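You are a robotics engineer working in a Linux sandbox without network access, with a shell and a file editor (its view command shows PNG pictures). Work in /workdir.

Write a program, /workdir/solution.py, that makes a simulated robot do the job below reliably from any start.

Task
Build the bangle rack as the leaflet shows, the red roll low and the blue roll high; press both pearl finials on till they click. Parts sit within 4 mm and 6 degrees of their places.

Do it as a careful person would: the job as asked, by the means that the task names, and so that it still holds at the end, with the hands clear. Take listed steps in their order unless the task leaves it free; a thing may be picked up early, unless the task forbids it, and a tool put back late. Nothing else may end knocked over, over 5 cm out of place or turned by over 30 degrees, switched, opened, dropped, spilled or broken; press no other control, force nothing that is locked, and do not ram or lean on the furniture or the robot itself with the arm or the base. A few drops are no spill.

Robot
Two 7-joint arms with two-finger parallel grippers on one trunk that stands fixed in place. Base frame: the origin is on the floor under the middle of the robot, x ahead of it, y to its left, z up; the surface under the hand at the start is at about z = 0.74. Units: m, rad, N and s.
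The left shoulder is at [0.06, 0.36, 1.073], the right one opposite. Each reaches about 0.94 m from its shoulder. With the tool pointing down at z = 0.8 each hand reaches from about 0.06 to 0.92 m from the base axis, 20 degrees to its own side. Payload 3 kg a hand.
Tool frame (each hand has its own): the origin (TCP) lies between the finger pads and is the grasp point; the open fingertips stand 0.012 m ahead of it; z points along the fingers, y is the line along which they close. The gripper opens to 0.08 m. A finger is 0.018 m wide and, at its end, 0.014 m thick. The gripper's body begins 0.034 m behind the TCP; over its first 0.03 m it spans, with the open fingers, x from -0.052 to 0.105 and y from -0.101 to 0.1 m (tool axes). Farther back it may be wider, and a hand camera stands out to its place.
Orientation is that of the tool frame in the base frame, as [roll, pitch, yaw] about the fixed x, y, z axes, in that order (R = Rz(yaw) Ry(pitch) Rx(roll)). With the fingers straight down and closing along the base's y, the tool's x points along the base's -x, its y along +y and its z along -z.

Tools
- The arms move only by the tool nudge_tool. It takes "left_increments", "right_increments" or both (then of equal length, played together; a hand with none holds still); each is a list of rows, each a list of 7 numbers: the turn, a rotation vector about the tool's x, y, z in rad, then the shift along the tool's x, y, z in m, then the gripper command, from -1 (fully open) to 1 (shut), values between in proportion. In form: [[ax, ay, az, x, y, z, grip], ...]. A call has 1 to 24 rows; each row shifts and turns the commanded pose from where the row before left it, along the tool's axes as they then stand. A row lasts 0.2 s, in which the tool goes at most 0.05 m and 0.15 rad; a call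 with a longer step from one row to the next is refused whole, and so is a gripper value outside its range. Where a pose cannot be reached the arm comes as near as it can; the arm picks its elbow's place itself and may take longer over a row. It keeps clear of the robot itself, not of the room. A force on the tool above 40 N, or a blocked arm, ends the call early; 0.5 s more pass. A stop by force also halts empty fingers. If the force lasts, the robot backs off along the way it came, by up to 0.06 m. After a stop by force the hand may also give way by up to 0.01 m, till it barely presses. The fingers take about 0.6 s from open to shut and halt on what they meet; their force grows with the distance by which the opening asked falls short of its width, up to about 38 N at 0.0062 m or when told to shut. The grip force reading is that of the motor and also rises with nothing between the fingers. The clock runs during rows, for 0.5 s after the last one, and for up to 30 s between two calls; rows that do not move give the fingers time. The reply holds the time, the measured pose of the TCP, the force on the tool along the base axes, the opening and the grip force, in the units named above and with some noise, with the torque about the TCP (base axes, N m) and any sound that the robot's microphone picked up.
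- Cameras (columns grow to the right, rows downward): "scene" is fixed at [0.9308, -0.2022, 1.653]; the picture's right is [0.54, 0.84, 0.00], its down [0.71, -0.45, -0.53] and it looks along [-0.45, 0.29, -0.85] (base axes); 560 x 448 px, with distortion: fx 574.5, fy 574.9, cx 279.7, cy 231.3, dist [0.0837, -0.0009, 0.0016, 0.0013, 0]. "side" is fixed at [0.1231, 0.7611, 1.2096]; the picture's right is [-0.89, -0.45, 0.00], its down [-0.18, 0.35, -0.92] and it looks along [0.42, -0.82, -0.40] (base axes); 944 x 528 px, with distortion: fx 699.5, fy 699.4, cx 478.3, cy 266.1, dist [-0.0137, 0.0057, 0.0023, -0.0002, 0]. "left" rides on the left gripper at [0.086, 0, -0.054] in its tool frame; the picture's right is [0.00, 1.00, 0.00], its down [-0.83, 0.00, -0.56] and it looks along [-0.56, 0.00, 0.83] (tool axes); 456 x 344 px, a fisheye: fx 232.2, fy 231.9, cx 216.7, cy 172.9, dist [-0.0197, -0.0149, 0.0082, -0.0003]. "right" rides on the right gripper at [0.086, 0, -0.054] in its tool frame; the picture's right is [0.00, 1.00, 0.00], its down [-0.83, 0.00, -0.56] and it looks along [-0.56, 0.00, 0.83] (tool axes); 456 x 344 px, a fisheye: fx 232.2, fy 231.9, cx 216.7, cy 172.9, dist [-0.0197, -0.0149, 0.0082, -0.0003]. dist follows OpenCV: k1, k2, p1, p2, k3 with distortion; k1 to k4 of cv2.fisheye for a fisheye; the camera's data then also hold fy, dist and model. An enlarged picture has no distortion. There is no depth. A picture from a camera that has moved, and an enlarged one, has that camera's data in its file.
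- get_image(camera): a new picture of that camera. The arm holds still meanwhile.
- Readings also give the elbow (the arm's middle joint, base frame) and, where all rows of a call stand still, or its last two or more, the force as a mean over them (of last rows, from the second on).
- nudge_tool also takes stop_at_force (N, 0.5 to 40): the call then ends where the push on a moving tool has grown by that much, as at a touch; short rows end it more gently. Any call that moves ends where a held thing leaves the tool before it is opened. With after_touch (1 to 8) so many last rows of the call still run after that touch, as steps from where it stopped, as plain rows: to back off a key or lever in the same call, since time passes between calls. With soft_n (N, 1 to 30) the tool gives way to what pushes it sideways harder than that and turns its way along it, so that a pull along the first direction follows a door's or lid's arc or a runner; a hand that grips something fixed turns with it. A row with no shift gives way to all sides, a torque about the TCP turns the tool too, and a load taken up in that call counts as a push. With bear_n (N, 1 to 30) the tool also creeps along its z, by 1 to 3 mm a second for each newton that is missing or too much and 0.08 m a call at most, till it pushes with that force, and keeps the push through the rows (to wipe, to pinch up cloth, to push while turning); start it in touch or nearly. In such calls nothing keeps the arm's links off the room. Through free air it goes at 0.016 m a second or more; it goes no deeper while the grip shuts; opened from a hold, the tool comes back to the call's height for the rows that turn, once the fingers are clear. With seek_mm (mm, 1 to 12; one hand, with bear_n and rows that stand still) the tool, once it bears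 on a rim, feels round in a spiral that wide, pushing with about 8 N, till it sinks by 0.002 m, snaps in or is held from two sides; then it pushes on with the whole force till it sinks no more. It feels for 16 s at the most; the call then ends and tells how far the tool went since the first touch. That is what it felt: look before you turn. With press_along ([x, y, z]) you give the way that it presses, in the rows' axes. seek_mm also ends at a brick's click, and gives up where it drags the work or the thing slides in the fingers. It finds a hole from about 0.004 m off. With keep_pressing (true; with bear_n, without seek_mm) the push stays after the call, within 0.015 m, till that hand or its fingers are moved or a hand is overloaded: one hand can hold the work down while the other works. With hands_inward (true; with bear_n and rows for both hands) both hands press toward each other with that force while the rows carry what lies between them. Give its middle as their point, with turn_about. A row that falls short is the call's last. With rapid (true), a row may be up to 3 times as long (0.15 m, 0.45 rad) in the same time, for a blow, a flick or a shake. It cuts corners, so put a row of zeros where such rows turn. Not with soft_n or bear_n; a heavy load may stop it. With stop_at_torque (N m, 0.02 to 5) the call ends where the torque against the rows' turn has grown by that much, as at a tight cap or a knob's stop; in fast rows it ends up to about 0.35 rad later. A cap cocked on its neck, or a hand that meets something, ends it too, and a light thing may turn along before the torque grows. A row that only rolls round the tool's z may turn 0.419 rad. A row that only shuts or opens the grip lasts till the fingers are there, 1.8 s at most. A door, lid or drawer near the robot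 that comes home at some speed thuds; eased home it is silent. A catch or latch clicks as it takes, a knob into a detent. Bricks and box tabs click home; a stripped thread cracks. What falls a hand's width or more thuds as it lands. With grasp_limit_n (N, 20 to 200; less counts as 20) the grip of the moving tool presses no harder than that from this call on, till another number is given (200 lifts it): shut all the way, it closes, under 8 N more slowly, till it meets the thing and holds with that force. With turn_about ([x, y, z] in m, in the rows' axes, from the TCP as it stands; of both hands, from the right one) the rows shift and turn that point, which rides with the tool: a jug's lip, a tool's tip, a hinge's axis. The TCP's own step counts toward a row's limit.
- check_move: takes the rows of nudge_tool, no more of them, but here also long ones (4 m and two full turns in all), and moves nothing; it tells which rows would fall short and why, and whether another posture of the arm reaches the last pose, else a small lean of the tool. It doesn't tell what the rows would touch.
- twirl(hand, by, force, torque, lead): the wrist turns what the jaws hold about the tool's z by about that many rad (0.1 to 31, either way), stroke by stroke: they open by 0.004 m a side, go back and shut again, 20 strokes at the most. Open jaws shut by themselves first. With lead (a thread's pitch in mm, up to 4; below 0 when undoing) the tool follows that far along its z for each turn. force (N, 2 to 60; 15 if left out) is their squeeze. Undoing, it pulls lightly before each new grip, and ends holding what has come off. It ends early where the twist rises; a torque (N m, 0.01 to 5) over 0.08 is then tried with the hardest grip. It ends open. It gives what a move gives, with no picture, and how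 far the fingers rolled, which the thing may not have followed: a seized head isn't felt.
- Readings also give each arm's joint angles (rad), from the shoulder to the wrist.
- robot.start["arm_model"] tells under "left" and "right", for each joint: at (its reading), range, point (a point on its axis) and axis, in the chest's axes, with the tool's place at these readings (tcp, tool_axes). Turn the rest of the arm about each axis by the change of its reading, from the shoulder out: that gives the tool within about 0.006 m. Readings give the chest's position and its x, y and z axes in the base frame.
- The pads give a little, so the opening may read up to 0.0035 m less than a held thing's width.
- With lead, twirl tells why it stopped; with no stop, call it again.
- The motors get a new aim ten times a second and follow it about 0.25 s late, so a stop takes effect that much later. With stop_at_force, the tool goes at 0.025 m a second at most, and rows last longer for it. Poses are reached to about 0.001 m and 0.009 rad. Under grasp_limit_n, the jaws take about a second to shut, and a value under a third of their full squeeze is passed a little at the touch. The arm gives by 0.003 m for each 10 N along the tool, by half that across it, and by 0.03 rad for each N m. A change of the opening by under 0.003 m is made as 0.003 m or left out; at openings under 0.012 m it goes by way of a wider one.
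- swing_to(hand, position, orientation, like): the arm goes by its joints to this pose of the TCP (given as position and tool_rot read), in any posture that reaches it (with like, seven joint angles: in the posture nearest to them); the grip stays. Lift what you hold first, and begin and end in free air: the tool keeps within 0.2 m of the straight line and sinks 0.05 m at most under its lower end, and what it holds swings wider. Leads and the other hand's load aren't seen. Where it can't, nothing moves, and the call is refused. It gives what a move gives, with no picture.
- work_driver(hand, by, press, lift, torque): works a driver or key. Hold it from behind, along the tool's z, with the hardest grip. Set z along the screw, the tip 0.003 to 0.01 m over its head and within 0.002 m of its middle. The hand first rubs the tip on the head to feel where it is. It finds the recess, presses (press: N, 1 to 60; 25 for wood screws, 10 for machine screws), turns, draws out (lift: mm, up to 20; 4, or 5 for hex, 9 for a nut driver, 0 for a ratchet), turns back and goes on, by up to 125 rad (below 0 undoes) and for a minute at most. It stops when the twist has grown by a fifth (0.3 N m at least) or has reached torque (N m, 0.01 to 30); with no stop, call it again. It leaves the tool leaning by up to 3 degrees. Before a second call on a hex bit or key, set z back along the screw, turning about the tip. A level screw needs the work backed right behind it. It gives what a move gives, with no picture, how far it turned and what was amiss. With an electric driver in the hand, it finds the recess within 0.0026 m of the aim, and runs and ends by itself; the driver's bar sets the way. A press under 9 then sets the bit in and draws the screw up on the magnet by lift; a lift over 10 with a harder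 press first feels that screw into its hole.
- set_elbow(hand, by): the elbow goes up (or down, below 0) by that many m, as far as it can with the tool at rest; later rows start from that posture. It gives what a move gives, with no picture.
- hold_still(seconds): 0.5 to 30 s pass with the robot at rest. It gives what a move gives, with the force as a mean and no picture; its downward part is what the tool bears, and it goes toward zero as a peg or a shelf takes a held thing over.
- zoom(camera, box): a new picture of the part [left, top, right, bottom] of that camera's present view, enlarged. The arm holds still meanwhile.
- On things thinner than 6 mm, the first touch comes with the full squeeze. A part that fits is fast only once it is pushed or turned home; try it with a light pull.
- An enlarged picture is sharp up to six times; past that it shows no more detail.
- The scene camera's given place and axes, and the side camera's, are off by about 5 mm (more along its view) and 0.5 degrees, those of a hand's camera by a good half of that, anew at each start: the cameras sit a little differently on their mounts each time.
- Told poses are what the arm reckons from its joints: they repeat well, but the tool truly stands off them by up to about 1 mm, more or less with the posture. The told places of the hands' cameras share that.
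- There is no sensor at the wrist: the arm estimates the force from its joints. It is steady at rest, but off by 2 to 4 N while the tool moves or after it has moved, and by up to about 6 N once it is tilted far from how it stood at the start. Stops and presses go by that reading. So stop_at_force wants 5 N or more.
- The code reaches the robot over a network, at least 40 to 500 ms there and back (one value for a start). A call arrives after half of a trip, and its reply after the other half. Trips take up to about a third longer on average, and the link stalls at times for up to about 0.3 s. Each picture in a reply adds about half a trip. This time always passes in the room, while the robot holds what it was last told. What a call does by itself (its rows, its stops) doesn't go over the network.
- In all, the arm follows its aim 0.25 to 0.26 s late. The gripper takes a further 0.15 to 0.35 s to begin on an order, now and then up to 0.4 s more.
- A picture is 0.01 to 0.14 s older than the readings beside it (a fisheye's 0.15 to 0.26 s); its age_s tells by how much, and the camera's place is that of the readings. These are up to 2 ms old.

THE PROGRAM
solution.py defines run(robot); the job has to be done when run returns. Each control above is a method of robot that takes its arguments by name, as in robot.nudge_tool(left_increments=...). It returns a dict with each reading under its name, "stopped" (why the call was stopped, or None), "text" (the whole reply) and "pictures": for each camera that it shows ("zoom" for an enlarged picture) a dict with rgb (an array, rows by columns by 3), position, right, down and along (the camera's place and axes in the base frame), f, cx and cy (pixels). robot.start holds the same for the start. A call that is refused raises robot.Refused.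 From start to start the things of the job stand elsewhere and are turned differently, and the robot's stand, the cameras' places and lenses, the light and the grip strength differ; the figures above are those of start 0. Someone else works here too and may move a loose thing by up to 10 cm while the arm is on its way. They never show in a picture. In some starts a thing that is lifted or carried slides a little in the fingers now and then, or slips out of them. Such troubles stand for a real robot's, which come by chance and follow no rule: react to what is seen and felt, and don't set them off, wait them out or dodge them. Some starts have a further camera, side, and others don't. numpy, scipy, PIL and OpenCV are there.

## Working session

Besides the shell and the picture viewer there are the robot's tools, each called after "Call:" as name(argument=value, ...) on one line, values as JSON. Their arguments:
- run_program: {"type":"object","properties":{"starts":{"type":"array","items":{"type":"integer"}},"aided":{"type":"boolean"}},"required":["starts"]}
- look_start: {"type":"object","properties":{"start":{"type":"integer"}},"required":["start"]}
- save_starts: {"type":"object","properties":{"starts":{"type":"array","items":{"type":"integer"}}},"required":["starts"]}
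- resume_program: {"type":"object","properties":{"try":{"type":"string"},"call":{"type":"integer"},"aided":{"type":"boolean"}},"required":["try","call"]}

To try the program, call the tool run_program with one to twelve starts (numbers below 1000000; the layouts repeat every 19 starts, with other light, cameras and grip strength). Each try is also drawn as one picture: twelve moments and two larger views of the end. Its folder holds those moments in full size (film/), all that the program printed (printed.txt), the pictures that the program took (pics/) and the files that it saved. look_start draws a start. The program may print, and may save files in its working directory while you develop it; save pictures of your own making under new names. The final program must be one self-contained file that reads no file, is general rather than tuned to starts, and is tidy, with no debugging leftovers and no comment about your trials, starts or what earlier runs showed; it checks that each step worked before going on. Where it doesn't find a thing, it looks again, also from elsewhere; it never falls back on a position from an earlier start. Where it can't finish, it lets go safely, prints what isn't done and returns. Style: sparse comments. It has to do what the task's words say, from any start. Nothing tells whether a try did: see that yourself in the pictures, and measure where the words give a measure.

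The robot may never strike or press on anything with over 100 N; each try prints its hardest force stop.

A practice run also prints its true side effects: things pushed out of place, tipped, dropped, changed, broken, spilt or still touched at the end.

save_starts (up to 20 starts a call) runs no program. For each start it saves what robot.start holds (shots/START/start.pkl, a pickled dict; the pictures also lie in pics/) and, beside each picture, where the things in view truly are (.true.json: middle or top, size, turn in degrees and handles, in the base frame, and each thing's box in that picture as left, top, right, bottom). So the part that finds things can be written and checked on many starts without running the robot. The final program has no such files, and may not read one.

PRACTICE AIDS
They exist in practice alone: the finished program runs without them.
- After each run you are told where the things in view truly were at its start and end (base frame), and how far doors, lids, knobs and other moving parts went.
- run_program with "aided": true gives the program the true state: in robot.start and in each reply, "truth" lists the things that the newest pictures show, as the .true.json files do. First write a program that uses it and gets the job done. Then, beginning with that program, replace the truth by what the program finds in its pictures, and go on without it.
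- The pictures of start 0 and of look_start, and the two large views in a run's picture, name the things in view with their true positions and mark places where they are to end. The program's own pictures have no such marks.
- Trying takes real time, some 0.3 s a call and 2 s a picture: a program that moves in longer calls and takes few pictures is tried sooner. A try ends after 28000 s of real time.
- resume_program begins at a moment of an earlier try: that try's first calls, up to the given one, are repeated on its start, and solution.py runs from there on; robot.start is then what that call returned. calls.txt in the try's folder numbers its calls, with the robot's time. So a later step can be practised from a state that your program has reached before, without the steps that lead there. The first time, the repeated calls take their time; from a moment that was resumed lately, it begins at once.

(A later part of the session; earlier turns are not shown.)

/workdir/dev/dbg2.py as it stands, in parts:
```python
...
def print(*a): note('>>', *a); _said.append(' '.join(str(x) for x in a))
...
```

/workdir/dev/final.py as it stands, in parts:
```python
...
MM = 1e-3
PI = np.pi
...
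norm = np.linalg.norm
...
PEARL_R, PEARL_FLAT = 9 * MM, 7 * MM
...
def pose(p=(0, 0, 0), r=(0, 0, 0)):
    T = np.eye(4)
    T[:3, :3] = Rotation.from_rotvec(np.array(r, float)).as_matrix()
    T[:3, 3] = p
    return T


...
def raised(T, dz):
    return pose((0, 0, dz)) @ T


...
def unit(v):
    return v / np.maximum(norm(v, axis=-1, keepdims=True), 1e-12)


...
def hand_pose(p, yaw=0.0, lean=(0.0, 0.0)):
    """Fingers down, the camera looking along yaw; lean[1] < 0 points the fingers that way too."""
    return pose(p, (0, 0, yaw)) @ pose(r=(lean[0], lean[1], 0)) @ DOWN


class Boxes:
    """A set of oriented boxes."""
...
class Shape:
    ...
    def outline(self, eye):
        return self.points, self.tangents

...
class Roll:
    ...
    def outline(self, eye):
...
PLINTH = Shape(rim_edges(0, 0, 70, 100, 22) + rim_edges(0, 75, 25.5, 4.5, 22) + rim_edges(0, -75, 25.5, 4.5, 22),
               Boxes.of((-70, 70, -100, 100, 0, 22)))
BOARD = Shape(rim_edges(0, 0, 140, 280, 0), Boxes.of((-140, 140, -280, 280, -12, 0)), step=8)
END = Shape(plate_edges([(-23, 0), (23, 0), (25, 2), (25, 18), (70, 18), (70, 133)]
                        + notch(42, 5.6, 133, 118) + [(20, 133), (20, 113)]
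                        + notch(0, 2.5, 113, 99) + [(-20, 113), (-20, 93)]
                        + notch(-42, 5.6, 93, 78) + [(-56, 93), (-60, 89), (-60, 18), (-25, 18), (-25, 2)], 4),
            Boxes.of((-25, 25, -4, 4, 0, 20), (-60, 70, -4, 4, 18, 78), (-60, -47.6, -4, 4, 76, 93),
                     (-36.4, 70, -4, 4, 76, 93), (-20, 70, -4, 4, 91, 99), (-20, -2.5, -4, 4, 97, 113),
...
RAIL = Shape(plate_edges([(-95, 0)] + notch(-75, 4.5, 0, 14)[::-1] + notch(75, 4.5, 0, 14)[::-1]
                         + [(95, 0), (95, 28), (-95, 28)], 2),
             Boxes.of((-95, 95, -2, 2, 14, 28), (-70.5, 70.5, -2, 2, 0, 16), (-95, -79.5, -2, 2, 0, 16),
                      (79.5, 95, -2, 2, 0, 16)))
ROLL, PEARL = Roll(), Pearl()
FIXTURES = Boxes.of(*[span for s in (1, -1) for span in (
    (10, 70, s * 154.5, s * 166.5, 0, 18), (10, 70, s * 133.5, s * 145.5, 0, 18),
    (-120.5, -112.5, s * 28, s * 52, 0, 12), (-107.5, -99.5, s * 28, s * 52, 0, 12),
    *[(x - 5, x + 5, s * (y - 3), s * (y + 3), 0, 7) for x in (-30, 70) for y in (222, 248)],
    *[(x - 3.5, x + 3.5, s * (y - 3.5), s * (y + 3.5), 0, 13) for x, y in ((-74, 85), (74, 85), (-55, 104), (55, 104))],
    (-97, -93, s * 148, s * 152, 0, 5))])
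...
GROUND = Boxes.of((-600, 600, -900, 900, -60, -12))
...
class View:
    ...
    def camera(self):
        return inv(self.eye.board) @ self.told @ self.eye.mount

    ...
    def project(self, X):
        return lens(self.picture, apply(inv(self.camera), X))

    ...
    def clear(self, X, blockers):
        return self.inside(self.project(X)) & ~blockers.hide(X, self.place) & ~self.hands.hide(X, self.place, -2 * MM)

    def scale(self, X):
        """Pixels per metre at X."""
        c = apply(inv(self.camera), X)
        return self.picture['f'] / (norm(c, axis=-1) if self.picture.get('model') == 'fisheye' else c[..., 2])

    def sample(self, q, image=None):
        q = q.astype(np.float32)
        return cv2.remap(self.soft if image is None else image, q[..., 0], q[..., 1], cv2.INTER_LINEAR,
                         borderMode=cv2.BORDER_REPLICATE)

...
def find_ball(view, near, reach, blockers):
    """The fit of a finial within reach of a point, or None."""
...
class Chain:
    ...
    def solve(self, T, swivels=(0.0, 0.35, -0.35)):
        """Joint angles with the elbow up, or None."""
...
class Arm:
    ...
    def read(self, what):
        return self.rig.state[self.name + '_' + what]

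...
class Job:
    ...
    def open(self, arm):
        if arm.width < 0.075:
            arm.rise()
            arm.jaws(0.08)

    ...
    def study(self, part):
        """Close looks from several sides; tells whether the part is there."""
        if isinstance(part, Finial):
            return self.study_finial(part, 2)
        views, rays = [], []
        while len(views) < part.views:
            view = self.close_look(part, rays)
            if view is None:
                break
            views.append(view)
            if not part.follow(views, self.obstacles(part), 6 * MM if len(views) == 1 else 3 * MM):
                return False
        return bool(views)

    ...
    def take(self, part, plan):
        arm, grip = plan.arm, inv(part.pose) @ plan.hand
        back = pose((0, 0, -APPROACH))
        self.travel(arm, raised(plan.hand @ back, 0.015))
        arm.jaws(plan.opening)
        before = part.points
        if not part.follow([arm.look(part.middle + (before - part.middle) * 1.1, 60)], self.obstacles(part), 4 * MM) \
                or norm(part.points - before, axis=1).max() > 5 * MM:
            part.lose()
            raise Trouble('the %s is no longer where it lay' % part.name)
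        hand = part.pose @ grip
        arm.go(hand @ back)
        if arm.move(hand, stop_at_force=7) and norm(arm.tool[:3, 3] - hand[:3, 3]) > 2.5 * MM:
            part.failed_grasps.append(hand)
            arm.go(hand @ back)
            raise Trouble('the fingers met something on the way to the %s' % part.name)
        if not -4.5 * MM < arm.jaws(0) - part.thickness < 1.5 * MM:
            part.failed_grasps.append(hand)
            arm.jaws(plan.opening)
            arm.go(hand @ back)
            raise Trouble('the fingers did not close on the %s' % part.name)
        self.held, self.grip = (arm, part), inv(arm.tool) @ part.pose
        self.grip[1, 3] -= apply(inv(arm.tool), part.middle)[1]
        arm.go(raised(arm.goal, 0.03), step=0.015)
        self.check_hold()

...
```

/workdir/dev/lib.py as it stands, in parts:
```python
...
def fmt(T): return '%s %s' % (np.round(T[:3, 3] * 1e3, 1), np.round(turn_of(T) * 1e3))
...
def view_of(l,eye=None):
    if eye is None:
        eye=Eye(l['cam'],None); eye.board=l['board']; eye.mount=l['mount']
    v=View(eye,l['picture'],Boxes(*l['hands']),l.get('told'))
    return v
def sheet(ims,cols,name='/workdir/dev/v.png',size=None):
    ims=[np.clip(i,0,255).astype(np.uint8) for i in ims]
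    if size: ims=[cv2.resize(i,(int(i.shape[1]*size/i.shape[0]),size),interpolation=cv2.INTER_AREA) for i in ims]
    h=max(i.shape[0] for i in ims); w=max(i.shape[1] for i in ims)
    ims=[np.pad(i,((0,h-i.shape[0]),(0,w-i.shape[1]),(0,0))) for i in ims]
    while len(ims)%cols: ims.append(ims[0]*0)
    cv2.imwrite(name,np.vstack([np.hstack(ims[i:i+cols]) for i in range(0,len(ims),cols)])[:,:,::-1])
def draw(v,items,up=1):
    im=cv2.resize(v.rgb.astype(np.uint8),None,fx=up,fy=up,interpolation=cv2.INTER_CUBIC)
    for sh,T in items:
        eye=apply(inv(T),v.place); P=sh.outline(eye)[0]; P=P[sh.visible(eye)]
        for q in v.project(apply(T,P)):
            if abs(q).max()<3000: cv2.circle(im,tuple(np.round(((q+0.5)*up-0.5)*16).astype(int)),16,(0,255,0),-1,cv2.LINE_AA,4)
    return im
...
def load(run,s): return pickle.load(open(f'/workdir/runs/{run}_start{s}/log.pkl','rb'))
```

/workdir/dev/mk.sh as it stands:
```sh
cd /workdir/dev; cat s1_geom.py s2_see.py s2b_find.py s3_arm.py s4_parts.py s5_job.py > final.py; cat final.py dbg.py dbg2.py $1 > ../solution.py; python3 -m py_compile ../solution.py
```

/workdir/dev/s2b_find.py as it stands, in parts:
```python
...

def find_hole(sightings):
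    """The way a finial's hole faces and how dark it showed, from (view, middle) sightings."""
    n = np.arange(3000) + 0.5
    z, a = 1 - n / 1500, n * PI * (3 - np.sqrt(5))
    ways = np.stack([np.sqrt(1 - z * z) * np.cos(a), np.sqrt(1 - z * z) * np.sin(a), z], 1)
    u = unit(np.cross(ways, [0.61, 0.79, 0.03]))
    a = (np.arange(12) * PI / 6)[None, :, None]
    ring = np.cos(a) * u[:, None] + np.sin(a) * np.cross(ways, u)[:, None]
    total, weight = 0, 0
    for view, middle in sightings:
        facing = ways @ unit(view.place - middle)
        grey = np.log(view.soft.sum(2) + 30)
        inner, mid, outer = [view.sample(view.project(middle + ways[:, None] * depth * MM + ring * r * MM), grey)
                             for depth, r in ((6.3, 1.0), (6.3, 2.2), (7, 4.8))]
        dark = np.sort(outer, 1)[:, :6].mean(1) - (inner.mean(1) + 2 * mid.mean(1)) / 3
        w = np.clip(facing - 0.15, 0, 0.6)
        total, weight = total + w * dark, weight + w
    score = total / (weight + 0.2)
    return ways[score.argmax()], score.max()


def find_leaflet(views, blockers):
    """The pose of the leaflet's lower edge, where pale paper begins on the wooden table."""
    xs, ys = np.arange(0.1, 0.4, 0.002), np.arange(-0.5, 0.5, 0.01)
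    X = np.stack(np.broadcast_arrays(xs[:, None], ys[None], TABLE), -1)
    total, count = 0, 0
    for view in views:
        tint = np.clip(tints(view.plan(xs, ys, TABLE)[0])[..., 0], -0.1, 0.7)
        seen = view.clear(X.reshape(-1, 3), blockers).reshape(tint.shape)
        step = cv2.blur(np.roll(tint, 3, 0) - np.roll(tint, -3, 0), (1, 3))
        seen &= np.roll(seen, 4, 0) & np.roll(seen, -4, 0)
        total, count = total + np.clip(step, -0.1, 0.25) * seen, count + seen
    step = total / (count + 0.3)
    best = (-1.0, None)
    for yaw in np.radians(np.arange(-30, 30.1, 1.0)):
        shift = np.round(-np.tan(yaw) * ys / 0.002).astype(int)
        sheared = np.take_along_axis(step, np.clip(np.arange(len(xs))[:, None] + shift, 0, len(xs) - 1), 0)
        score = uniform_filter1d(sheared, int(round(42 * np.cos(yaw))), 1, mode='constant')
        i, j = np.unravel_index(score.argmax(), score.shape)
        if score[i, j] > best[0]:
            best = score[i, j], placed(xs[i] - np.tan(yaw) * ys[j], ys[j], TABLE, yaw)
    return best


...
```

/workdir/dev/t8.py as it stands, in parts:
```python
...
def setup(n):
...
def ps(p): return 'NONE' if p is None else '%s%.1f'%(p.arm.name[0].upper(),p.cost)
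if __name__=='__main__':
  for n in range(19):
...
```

```bash
cd /workdir; grep -E "check_hold finial|study_finial True" runs/013_start19/notes.txt | sed -E 's/.*(check_hold|study_finial).* (L[0-9]+) .*est (\[[^]]*\]).*tilt ([0-9]+).*/\1 \2 \4/' | sed 's/check_hold/h/; s/study_finial/S/' | awk '{printf "%s%s ", $1,$3}'; echo; cat runs/013_start19/printed.txt | head -5 | cut -c1-300; python3 - <<'E'
import pickle
s=pickle.load(open('/workdir/shots/0/start.pkl','rb'))
print(s['arm_model']['right']['range'], s['arm_model']['right']['at'])
E
```

```text
S0 S0 S0 h2 h2 h2 h1 S0 h0 h45 S143 h143 h87 S80 S80 S80 h80 h69 S180 h180 h124 S120 h120 h64 S143 S143 h144 h87 S120 h123 S143 S143 h143 h88 S143 h140 h86 S77 h78 h78 S77 h77 h77 S77 h78 h78 S77 h79 h79 S77 h78 h78 S77 h79 h79 S77 h78 h78 S77 h78 h78 S77 h79 h79 S77 h79 h79 S77 h78 h78 S77 h78 h78 S77 h79 h79 S77 h78 h78 S77 h78 h77 S77 h77 h21 S0 h2 
s not reach its aim | trouble: the right hand does not reach its aim | trouble: the right hand was stopped: stopped in row 11 (right hand): t | trouble: a finial does not stand on its flat | trouble: a finial does not stand on its flat | trouble: the right hand was stopped: stopped in row 10 (right 
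[[-2.86234, 2.86234], [-1.72788, 1.72788], [-2.86234, 2.86234], [0.10472, 3.03687], [-2.86234, 2.86234], [-0.57596, 3.12414], [-3.64774, 2.07694]] [0.13212, -0.29042, 0.13369, 2.51746, 0.04852, 0.91281, 0.23056]
```

```bash
cd /workdir/dev; cat > t10.py <<'E'
from t8 import *
job=setup(0); a=job.arms[1]
L=load('013',19)
a.eye.board=L[94]['arms']['right'][3]
T=hand_pose(np.array([-100.27,-223.11,16.13])*MM,3.14,(0,.58))
for TT in (T,T@pose((0,0,-.03)),raised(T@pose((0,0,-.03)),.015),raised(T,.23)):
    for sw in (0,.35,-.35): print(sw,a.chain.solve(a.eye.board@TT,(sw,)))
print(a.chain.low,a.chain.high, fmt(a.eye.board))
E
python3 t10.py; ls /workdir/runs/013_start19 /workdir/runs/013_start19/pics | head -20
```

```text
0 [ 0.42311439  0.36578159  0.          2.52072693 -2.44835278  0.36103836 -0.29876157]
0.35 [ 0.03546394  0.38340878  0.35        2.55010159 -2.38023504  0.4516967  -0.47073364]
-0.35 None
0 [ 0.43140692  0.25980377  0.          2.59610423 -2.37846695  0.3402655  -0.36436008]
0.35 [ 0.05499899  0.27166774  0.35        2.61788617 -2.32975096  0.40734252 -0.48326047]
-0.35 None
0 [ 0.42026854  0.20945727  0.          2.61487496 -2.33104455  0.31577851 -0.42572209]
0.35 [ 0.05018019  0.21839044  0.35        2.6332621  -2.29057277  0.37019481 -0.52103588]
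-0.35 [ 0.79376911  0.23000739 -0.35        2.59313212 -2.39173514  0.25939876 -0.30483092]
0 [ 0.3754524  -0.42242616  0.          2.86033399 -0.92563513  0.25638849 -1.9118777 ]
0.35 [ 0.08259038 -0.45997161  0.35        2.9057513  -0.54224817  0.16355831 -2.18574801]
-0.35 [ 0.71782895 -0.43757295 -0.35        2.82859726 -1.14263528  0.37520937 -1.76623156]
[-2.74234 -1.60788 -2.74234  0.22472 -2.74234 -0.45596 -3.52774] [2.74234 1.60788 2.74234 2.91687 2.74234 3.00414 1.95694] [538.   39.9 752.5] [-0. -0. -0.]
/workdir/runs/013_start19:
calls.txt
film
film.png
log.pkl
notes.txt
pics
printed.txt
solution.py

/workdir/runs/013_start19/pics:
000_left.json
000_left.png
000_right.json
000_right.png
000_scene.json
000_scene.png
000_side.json
000_side.png
005_scene.json
```

```bash
cd /workdir/dev; cat > t11.py <<'E'
# dataset of finial sightings
from lib import *
out=[]
def add(run,s):
    L=load(run,s); P=None
    for l in L:
        for t in l.get('truth') or []:
            if t['name']=='rack plinth' and P is None: P=np.array(t['centre'])-[0,0,.011]
    for i,l in enumerate(L):
        p=l['picture']
        if l['cam']=='scene' or p.get('model')=='fisheye' or l.get('held') is not None or not l.get('truth'): continue
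        v=view_of(l)
        for t in l['truth']:
            if t['name']!='pearl finial': continue
            c=np.array(t['centre'])-P
            q=v.project(c[None])[0]
            if c[2]<.05 and norm(q-v.size/2)<0.25*v.size[0] and v.scale(c)>5000 and (c-v.place)@v.camera[:3,2]>0:
                f=find_ball(v,c,4*MM,Boxes())
                out.append(dict(run=(run,s),i=i,l={k:l[k] for k in ('cam','board','mount','picture','hands','told') if k in l},c=c,tilt=t['tilt'],yaw=t['yaw'],mid=f.middle,share=f.share,fixed=l.get('fixed'),parts=l.get('parts')))
add('013',19)
for s in (1,2,6,11,12,15,17,18): add('012',s)
groups=[]
for o in out:
    g=groups[-1] if groups else None
    for g in groups[::-1][:3]:
        if g[0]['run']==o['run'] and norm(g[0]['c']-o['c'])<.0015 and g[0]['tilt']==o['tilt'] and abs(g[0]['yaw']-o['yaw'])<1: g.append(o); break
    else: groups.append([o])
pickle.dump(groups,open('fin.pkl','wb'))
for k,g in enumerate(groups): print(k,g[0]['run'],g[0]['tilt'],len(g),end=' | ')
E
python3 t11.py
```

```text
0 ('013', 19) 0 9 | 1 ('013', 19) 0 6 | 2 ('013', 19) 143 2 | 3 ('013', 19) 80 9 | 4 ('013', 19) 180 2 | 5 ('013', 19) 120 4 | 6 ('013', 19) 143 5 | 7 ('013', 19) 120 3 | 8 ('013', 19) 143 5 | 9 ('013', 19) 143 3 | 10 ('013', 19) 77 7 | 11 ('013', 19) 77 7 | 12 ('013', 19) 77 7 | 13 ('013', 19) 77 7 | 14 ('013', 19) 77 7 | 15 ('013', 19) 77 56 | 16 ('013', 19) 77 7 | 17 ('013', 19) 77 7 | 18 ('013', 19) 77 5 | 19 ('013', 19) 0 5 | 20 ('012', 1) 0 5 | 21 ('012', 1) 77 5 | 22 ('012', 2) 120 5 | 23 ('012', 2) 0 6 | 24 ('012', 6) 0 6 | 25 ('012', 6) 120 6 | 26 ('012', 11) 143 6 | 27 ('012', 11) 0 6 | 28 ('012', 12) 0 6 | 29 ('012', 12) 120 3 | 30 ('012', 18) 143 5 | 31 ('012', 18) 0 5 | 
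```

```bash
cd /workdir/dev; cat > t12.py <<'E'
from lib import *
G=pickle.load(open('fin.pkl','rb'))
def patch(v,m,n=70):
    ray=unit(m-v.place); u=unit(np.cross(ray,[0,0,1])); w=np.cross(ray,u)
    g=np.linspace(-12,12,2*n)*MM
    return v.sample(v.project(m+g[None,:,None]*u+g[:,None,None]*w),v.rgb)
if __name__=='__main__':
  ims=[]
  for k in [int(a) for a in sys.argv[1:]]:
    row=[]
    for o in G[k][:8]:
        v=view_of(o['l']); im=np.ascontiguousarray(patch(v,o['mid']).astype(np.uint8)); r=unit(v.place-o['mid'])
        cv2.putText(im,'%d az%d e%d'%(k,np.degrees(np.arctan2(r[1],r[0])),np.degrees(np.arcsin(r[2]))),(1,10),0,0.4,(255,0,0),1); row.append(im)
    ims+=row+[row[0]*0]*(8-len(row))
  sheet(ims,8)
E
python3 t12.py 3 10 16 18 21 0 23
```

```text
(no output)
```

View /workdir/dev/v.png

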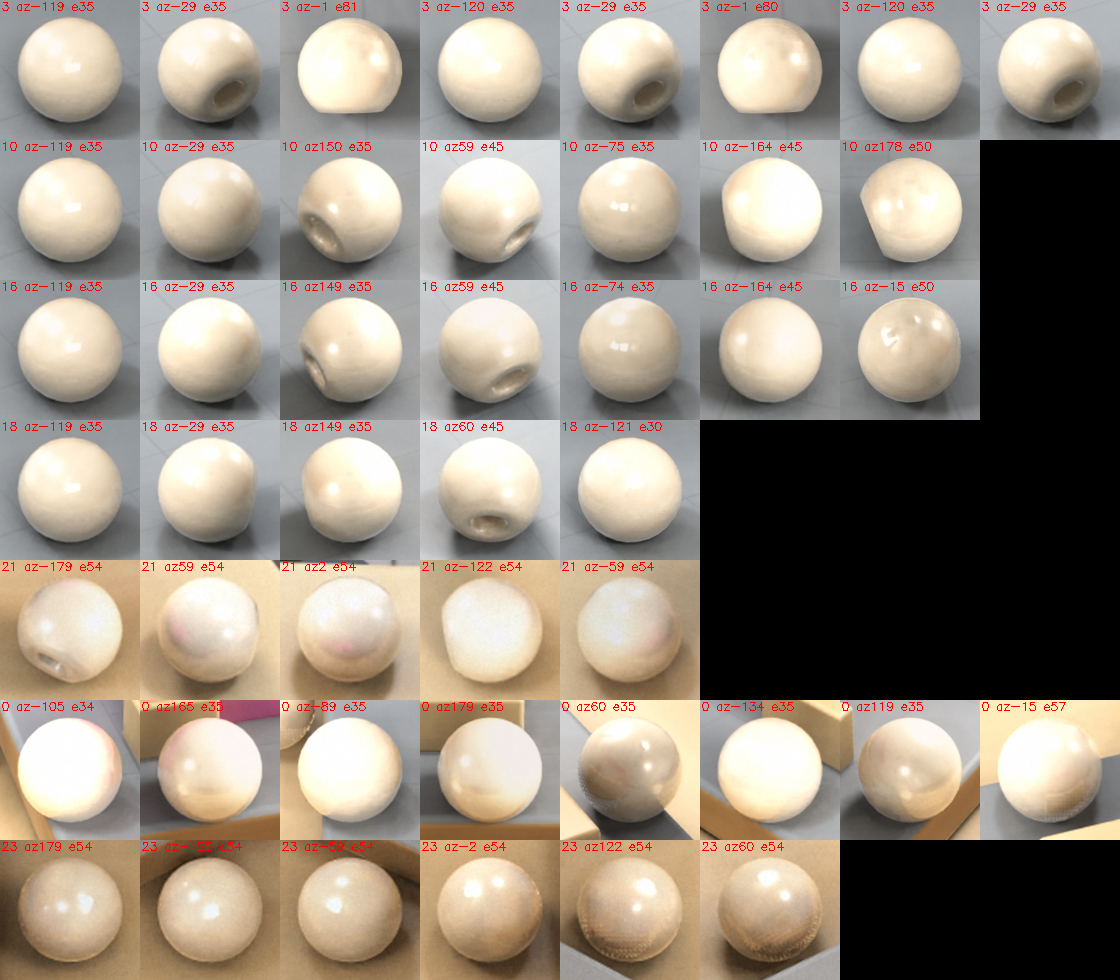

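```bash
cd /workdir/dev; python3 - <<'E'
s=open('s2b_find.py').read()
a=s.index('def find_hole'); b=s.index('def find_leaflet')
new='''def find_hole(sightings, blockers):
    """The way a finial's hole faces and how plainly it shows, as a dark spot or as a cut in the outline."""
    n = np.arange(4000) + 0.5
    z, a = 1 - n / 2000, n * PI * (3 - np.sqrt(5))
    ways = np.stack([np.sqrt(1 - z * z) * np.cos(a), np.sqrt(1 - z * z) * np.sin(a), z], 1)
    a, t = (np.arange(12) * PI / 6)[:, None], np.linspace(-4, 4, 9)[:, None]
    score = np.zeros(len(ways))
    for view, middle in sightings:
        eye, light = unit(view.place - middle), np.log(view.soft + 10)
        facing = (ways @ eye)[:, None, None]
        across = unit(np.cross(ways, eye))[:, None]
        out, ring = np.cross(eye, across), np.cos(a) * across + np.sin(a) * np.cross(ways[:, None], across)

        def at(offset):
            return view.sample(view.project(middle + offset * MM), light)

        inner, mid, outer = [at(ways[:, None] * depth + ring * r).mean(2) for depth, r in ((6.3, 1), (6.3, 2.2), (7, 4.8))]
        dark = np.sort(outer, 1)[:, :6].mean(1) - (inner.mean(1) + 2 * mid.mean(1)) / 3
        flat = 7 * np.sqrt(1 - facing ** 2) + np.abs(facing) * np.sqrt(5.4 ** 2 - t ** 2)
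        cut, whole = [norm(at(across * t + out * (r + 0.4)) - at(across * t + out * (r - 0.4)), axis=2).mean(1)
                      for r in (flat, np.sqrt(81 - t ** 2))]
        shown = np.clip(facing.ravel() * 5 - 1, 0, 1) * np.clip(dark / 0.25, -0.3, 2) \\
            + np.clip(4 - 10 * np.abs(facing.ravel()), 0, 1) * np.clip((cut - whole) / (np.median(whole) + 0.05), -1, 1)
        score += shown * view.clear(middle + ways * PEARL_R, blockers) * view.clear(middle + ways * 6 * MM, blockers)
    return ways[score.argmax()], score.max()


'''
open('s2b_find.py','w').write(s[:a]+new+s[b:])
E
cat > t13.py <<'E'
from lib import *
G=pickle.load(open('fin.pkl','rb'))
B=GROUND+BOARD.boxes+PLINTH.boxes+FIXTURES
def st(sg):
    h,s=find_hole(sg,B); return '%3.0f/%4.0f:%.2f'%(np.degrees(np.arccos(-h[2])),np.degrees(np.arctan2(h[1],h[0])),s)
for k,g in enumerate(G):
    if k in (11,12,13,14,15): continue
    sg=[(view_of(o['l']),o['mid']) for o in g[:7]]
    el=[np.degrees(np.arcsin(unit(v.place-m)[2])) for v,m in sg]
    print(k,g[0]['tilt'],'ALL',st(sg),'|',*['e%d %s'%(e,st([s])) for e,s in zip(el,sg) if e>60 or g[0]['tilt']==0])
E
time python3 t13.py | cut -c1-220
```

```text
0 0 ALL  36/  19:0.00 | e34 151/-114:0.00 e35  28/-137:0.02 e35 120/  89:0.00 e35 121/  -4:0.00 e35  58/ -30:0.24 e35 120/  44:0.00 e35 120/ -61:0.00
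1 0 ALL  87/  18:1.39 | e35  87/  18:0.57 e35 120/   4:0.00 e35 120/  57:0.00 e35 121/ -36:0.00 e35  87/  18:0.83 e39 116/  -3:0.00
2 143 ALL 138/  18:2.65 |
3 80 ALL  79/  -0:3.33 | e81  79/  -0:0.97 e80  79/  -0:0.98
4 180 ALL 179/  69:2.13 |
5 120 ALL 114/  73:1.21 |
6 143 ALL 142/-118:7.78 | e81 149/-119:2.00
7 120 ALL 118/  27:2.01 |
8 143 ALL 144/-133:7.37 | e81 150/-139:2.00
9 143 ALL 140/ 140:2.54 |
10 77 ALL  72/ 104:2.76 |
16 77 ALL  73/  89:1.09 |
17 77 ALL  74/  74:1.61 |
18 77 ALL  75/  58:1.08 |
19 0 ALL  36/ 157:0.00 | e35  97/   5:0.00 e35  91/  89:0.00 e35 120/ -28:0.00 e46  72/ 161:0.02 e50 105/  30:0.00
20 0 ALL  37/-113:0.06 | e54 101/   4:0.00 e54 102/ -56:0.00 e54 102/-121:0.00 e54  83/ -41:0.21 e54 174/ -81:0.00
21 77 ALL  75/ 151:1.64 |
22 120 ALL 121/ -76:7.07 |
23 0 ALL  35/  39:0.00 | e54 103/  21:0.00 e54 101/  56:0.00 e54 102/ 121:0.00 e54 101/ 174:0.00 e54  98/  -3:0.11 e54 102/-121:0.00
24 0 ALL  36/ 169:0.00 | e54 102/  -4:0.00 e54 102/ -56:0.00 e54 101/-114:0.00 e54 101/ 174:0.00 e54 101/  56:0.00 e54 102/ 121:0.00
25 120 ALL 118/ -58:8.21 |
26 143 ALL 144/ 154:9.49 |
27 0 ALL  46/-137:0.00 | e54 101/   4:0.00 e54 101/  56:0.00 e54  81/  54:0.01 e54  64/  91:0.00 e54 101/ -49:0.00 e54 102/-121:0.00
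28 0 ALL  39/-109:0.00 | e54 101/   4:0.00 e54 102/ -56:0.00 e54 102/-121:0.00 e54 102/-174:0.00 e54 101/  56:0.00 e54 102/ 121:0.00
29 120 ALL 116/-173:3.22 |
30 143 ALL 146/ -84:4.98 |
31 0 ALL  43/-159:0.00 | e54 102/ -56:0.00 e54 102/-121:0.00 e54 102/-174:0.00 e54 101/  56:0.00 e54 102/ 121:0.00
real	0m14.690s
user	0m13.818s
sys	0m0.830s
```

```bash
cd /workdir/dev; cat > t14.py <<'E'
from lib import *
L=load(sys.argv[1],int(sys.argv[2]))
SH={'end':END,'rail':RAIL,'roll':ROLL,'finial':PEARL}
ims=[]
for i in [int(a) for a in sys.argv[3:]]:
    l=L[i]; v=view_of(l); nxt=L[min(i+1,len(L)-1)]
    items=[]
    for k,(n,T) in enumerate(l['parts']):
        if T is None: continue
        if l['held']==k and l['held'] is not None:
            g=nxt['grip']; T=l['arms'][l['cam']][0]@g
        items.append((SH[n.split()[-1]],T))
    im=draw(v,items); cv2.putText(im,str(i),(3,14),0,0.5,(255,255,0),1); ims.append(im)
sheet(ims,min(3,len(ims)),size=420)
E
python3 t14.py 013 19 40 41 42 24 25 51
```

```text
(no output)
```

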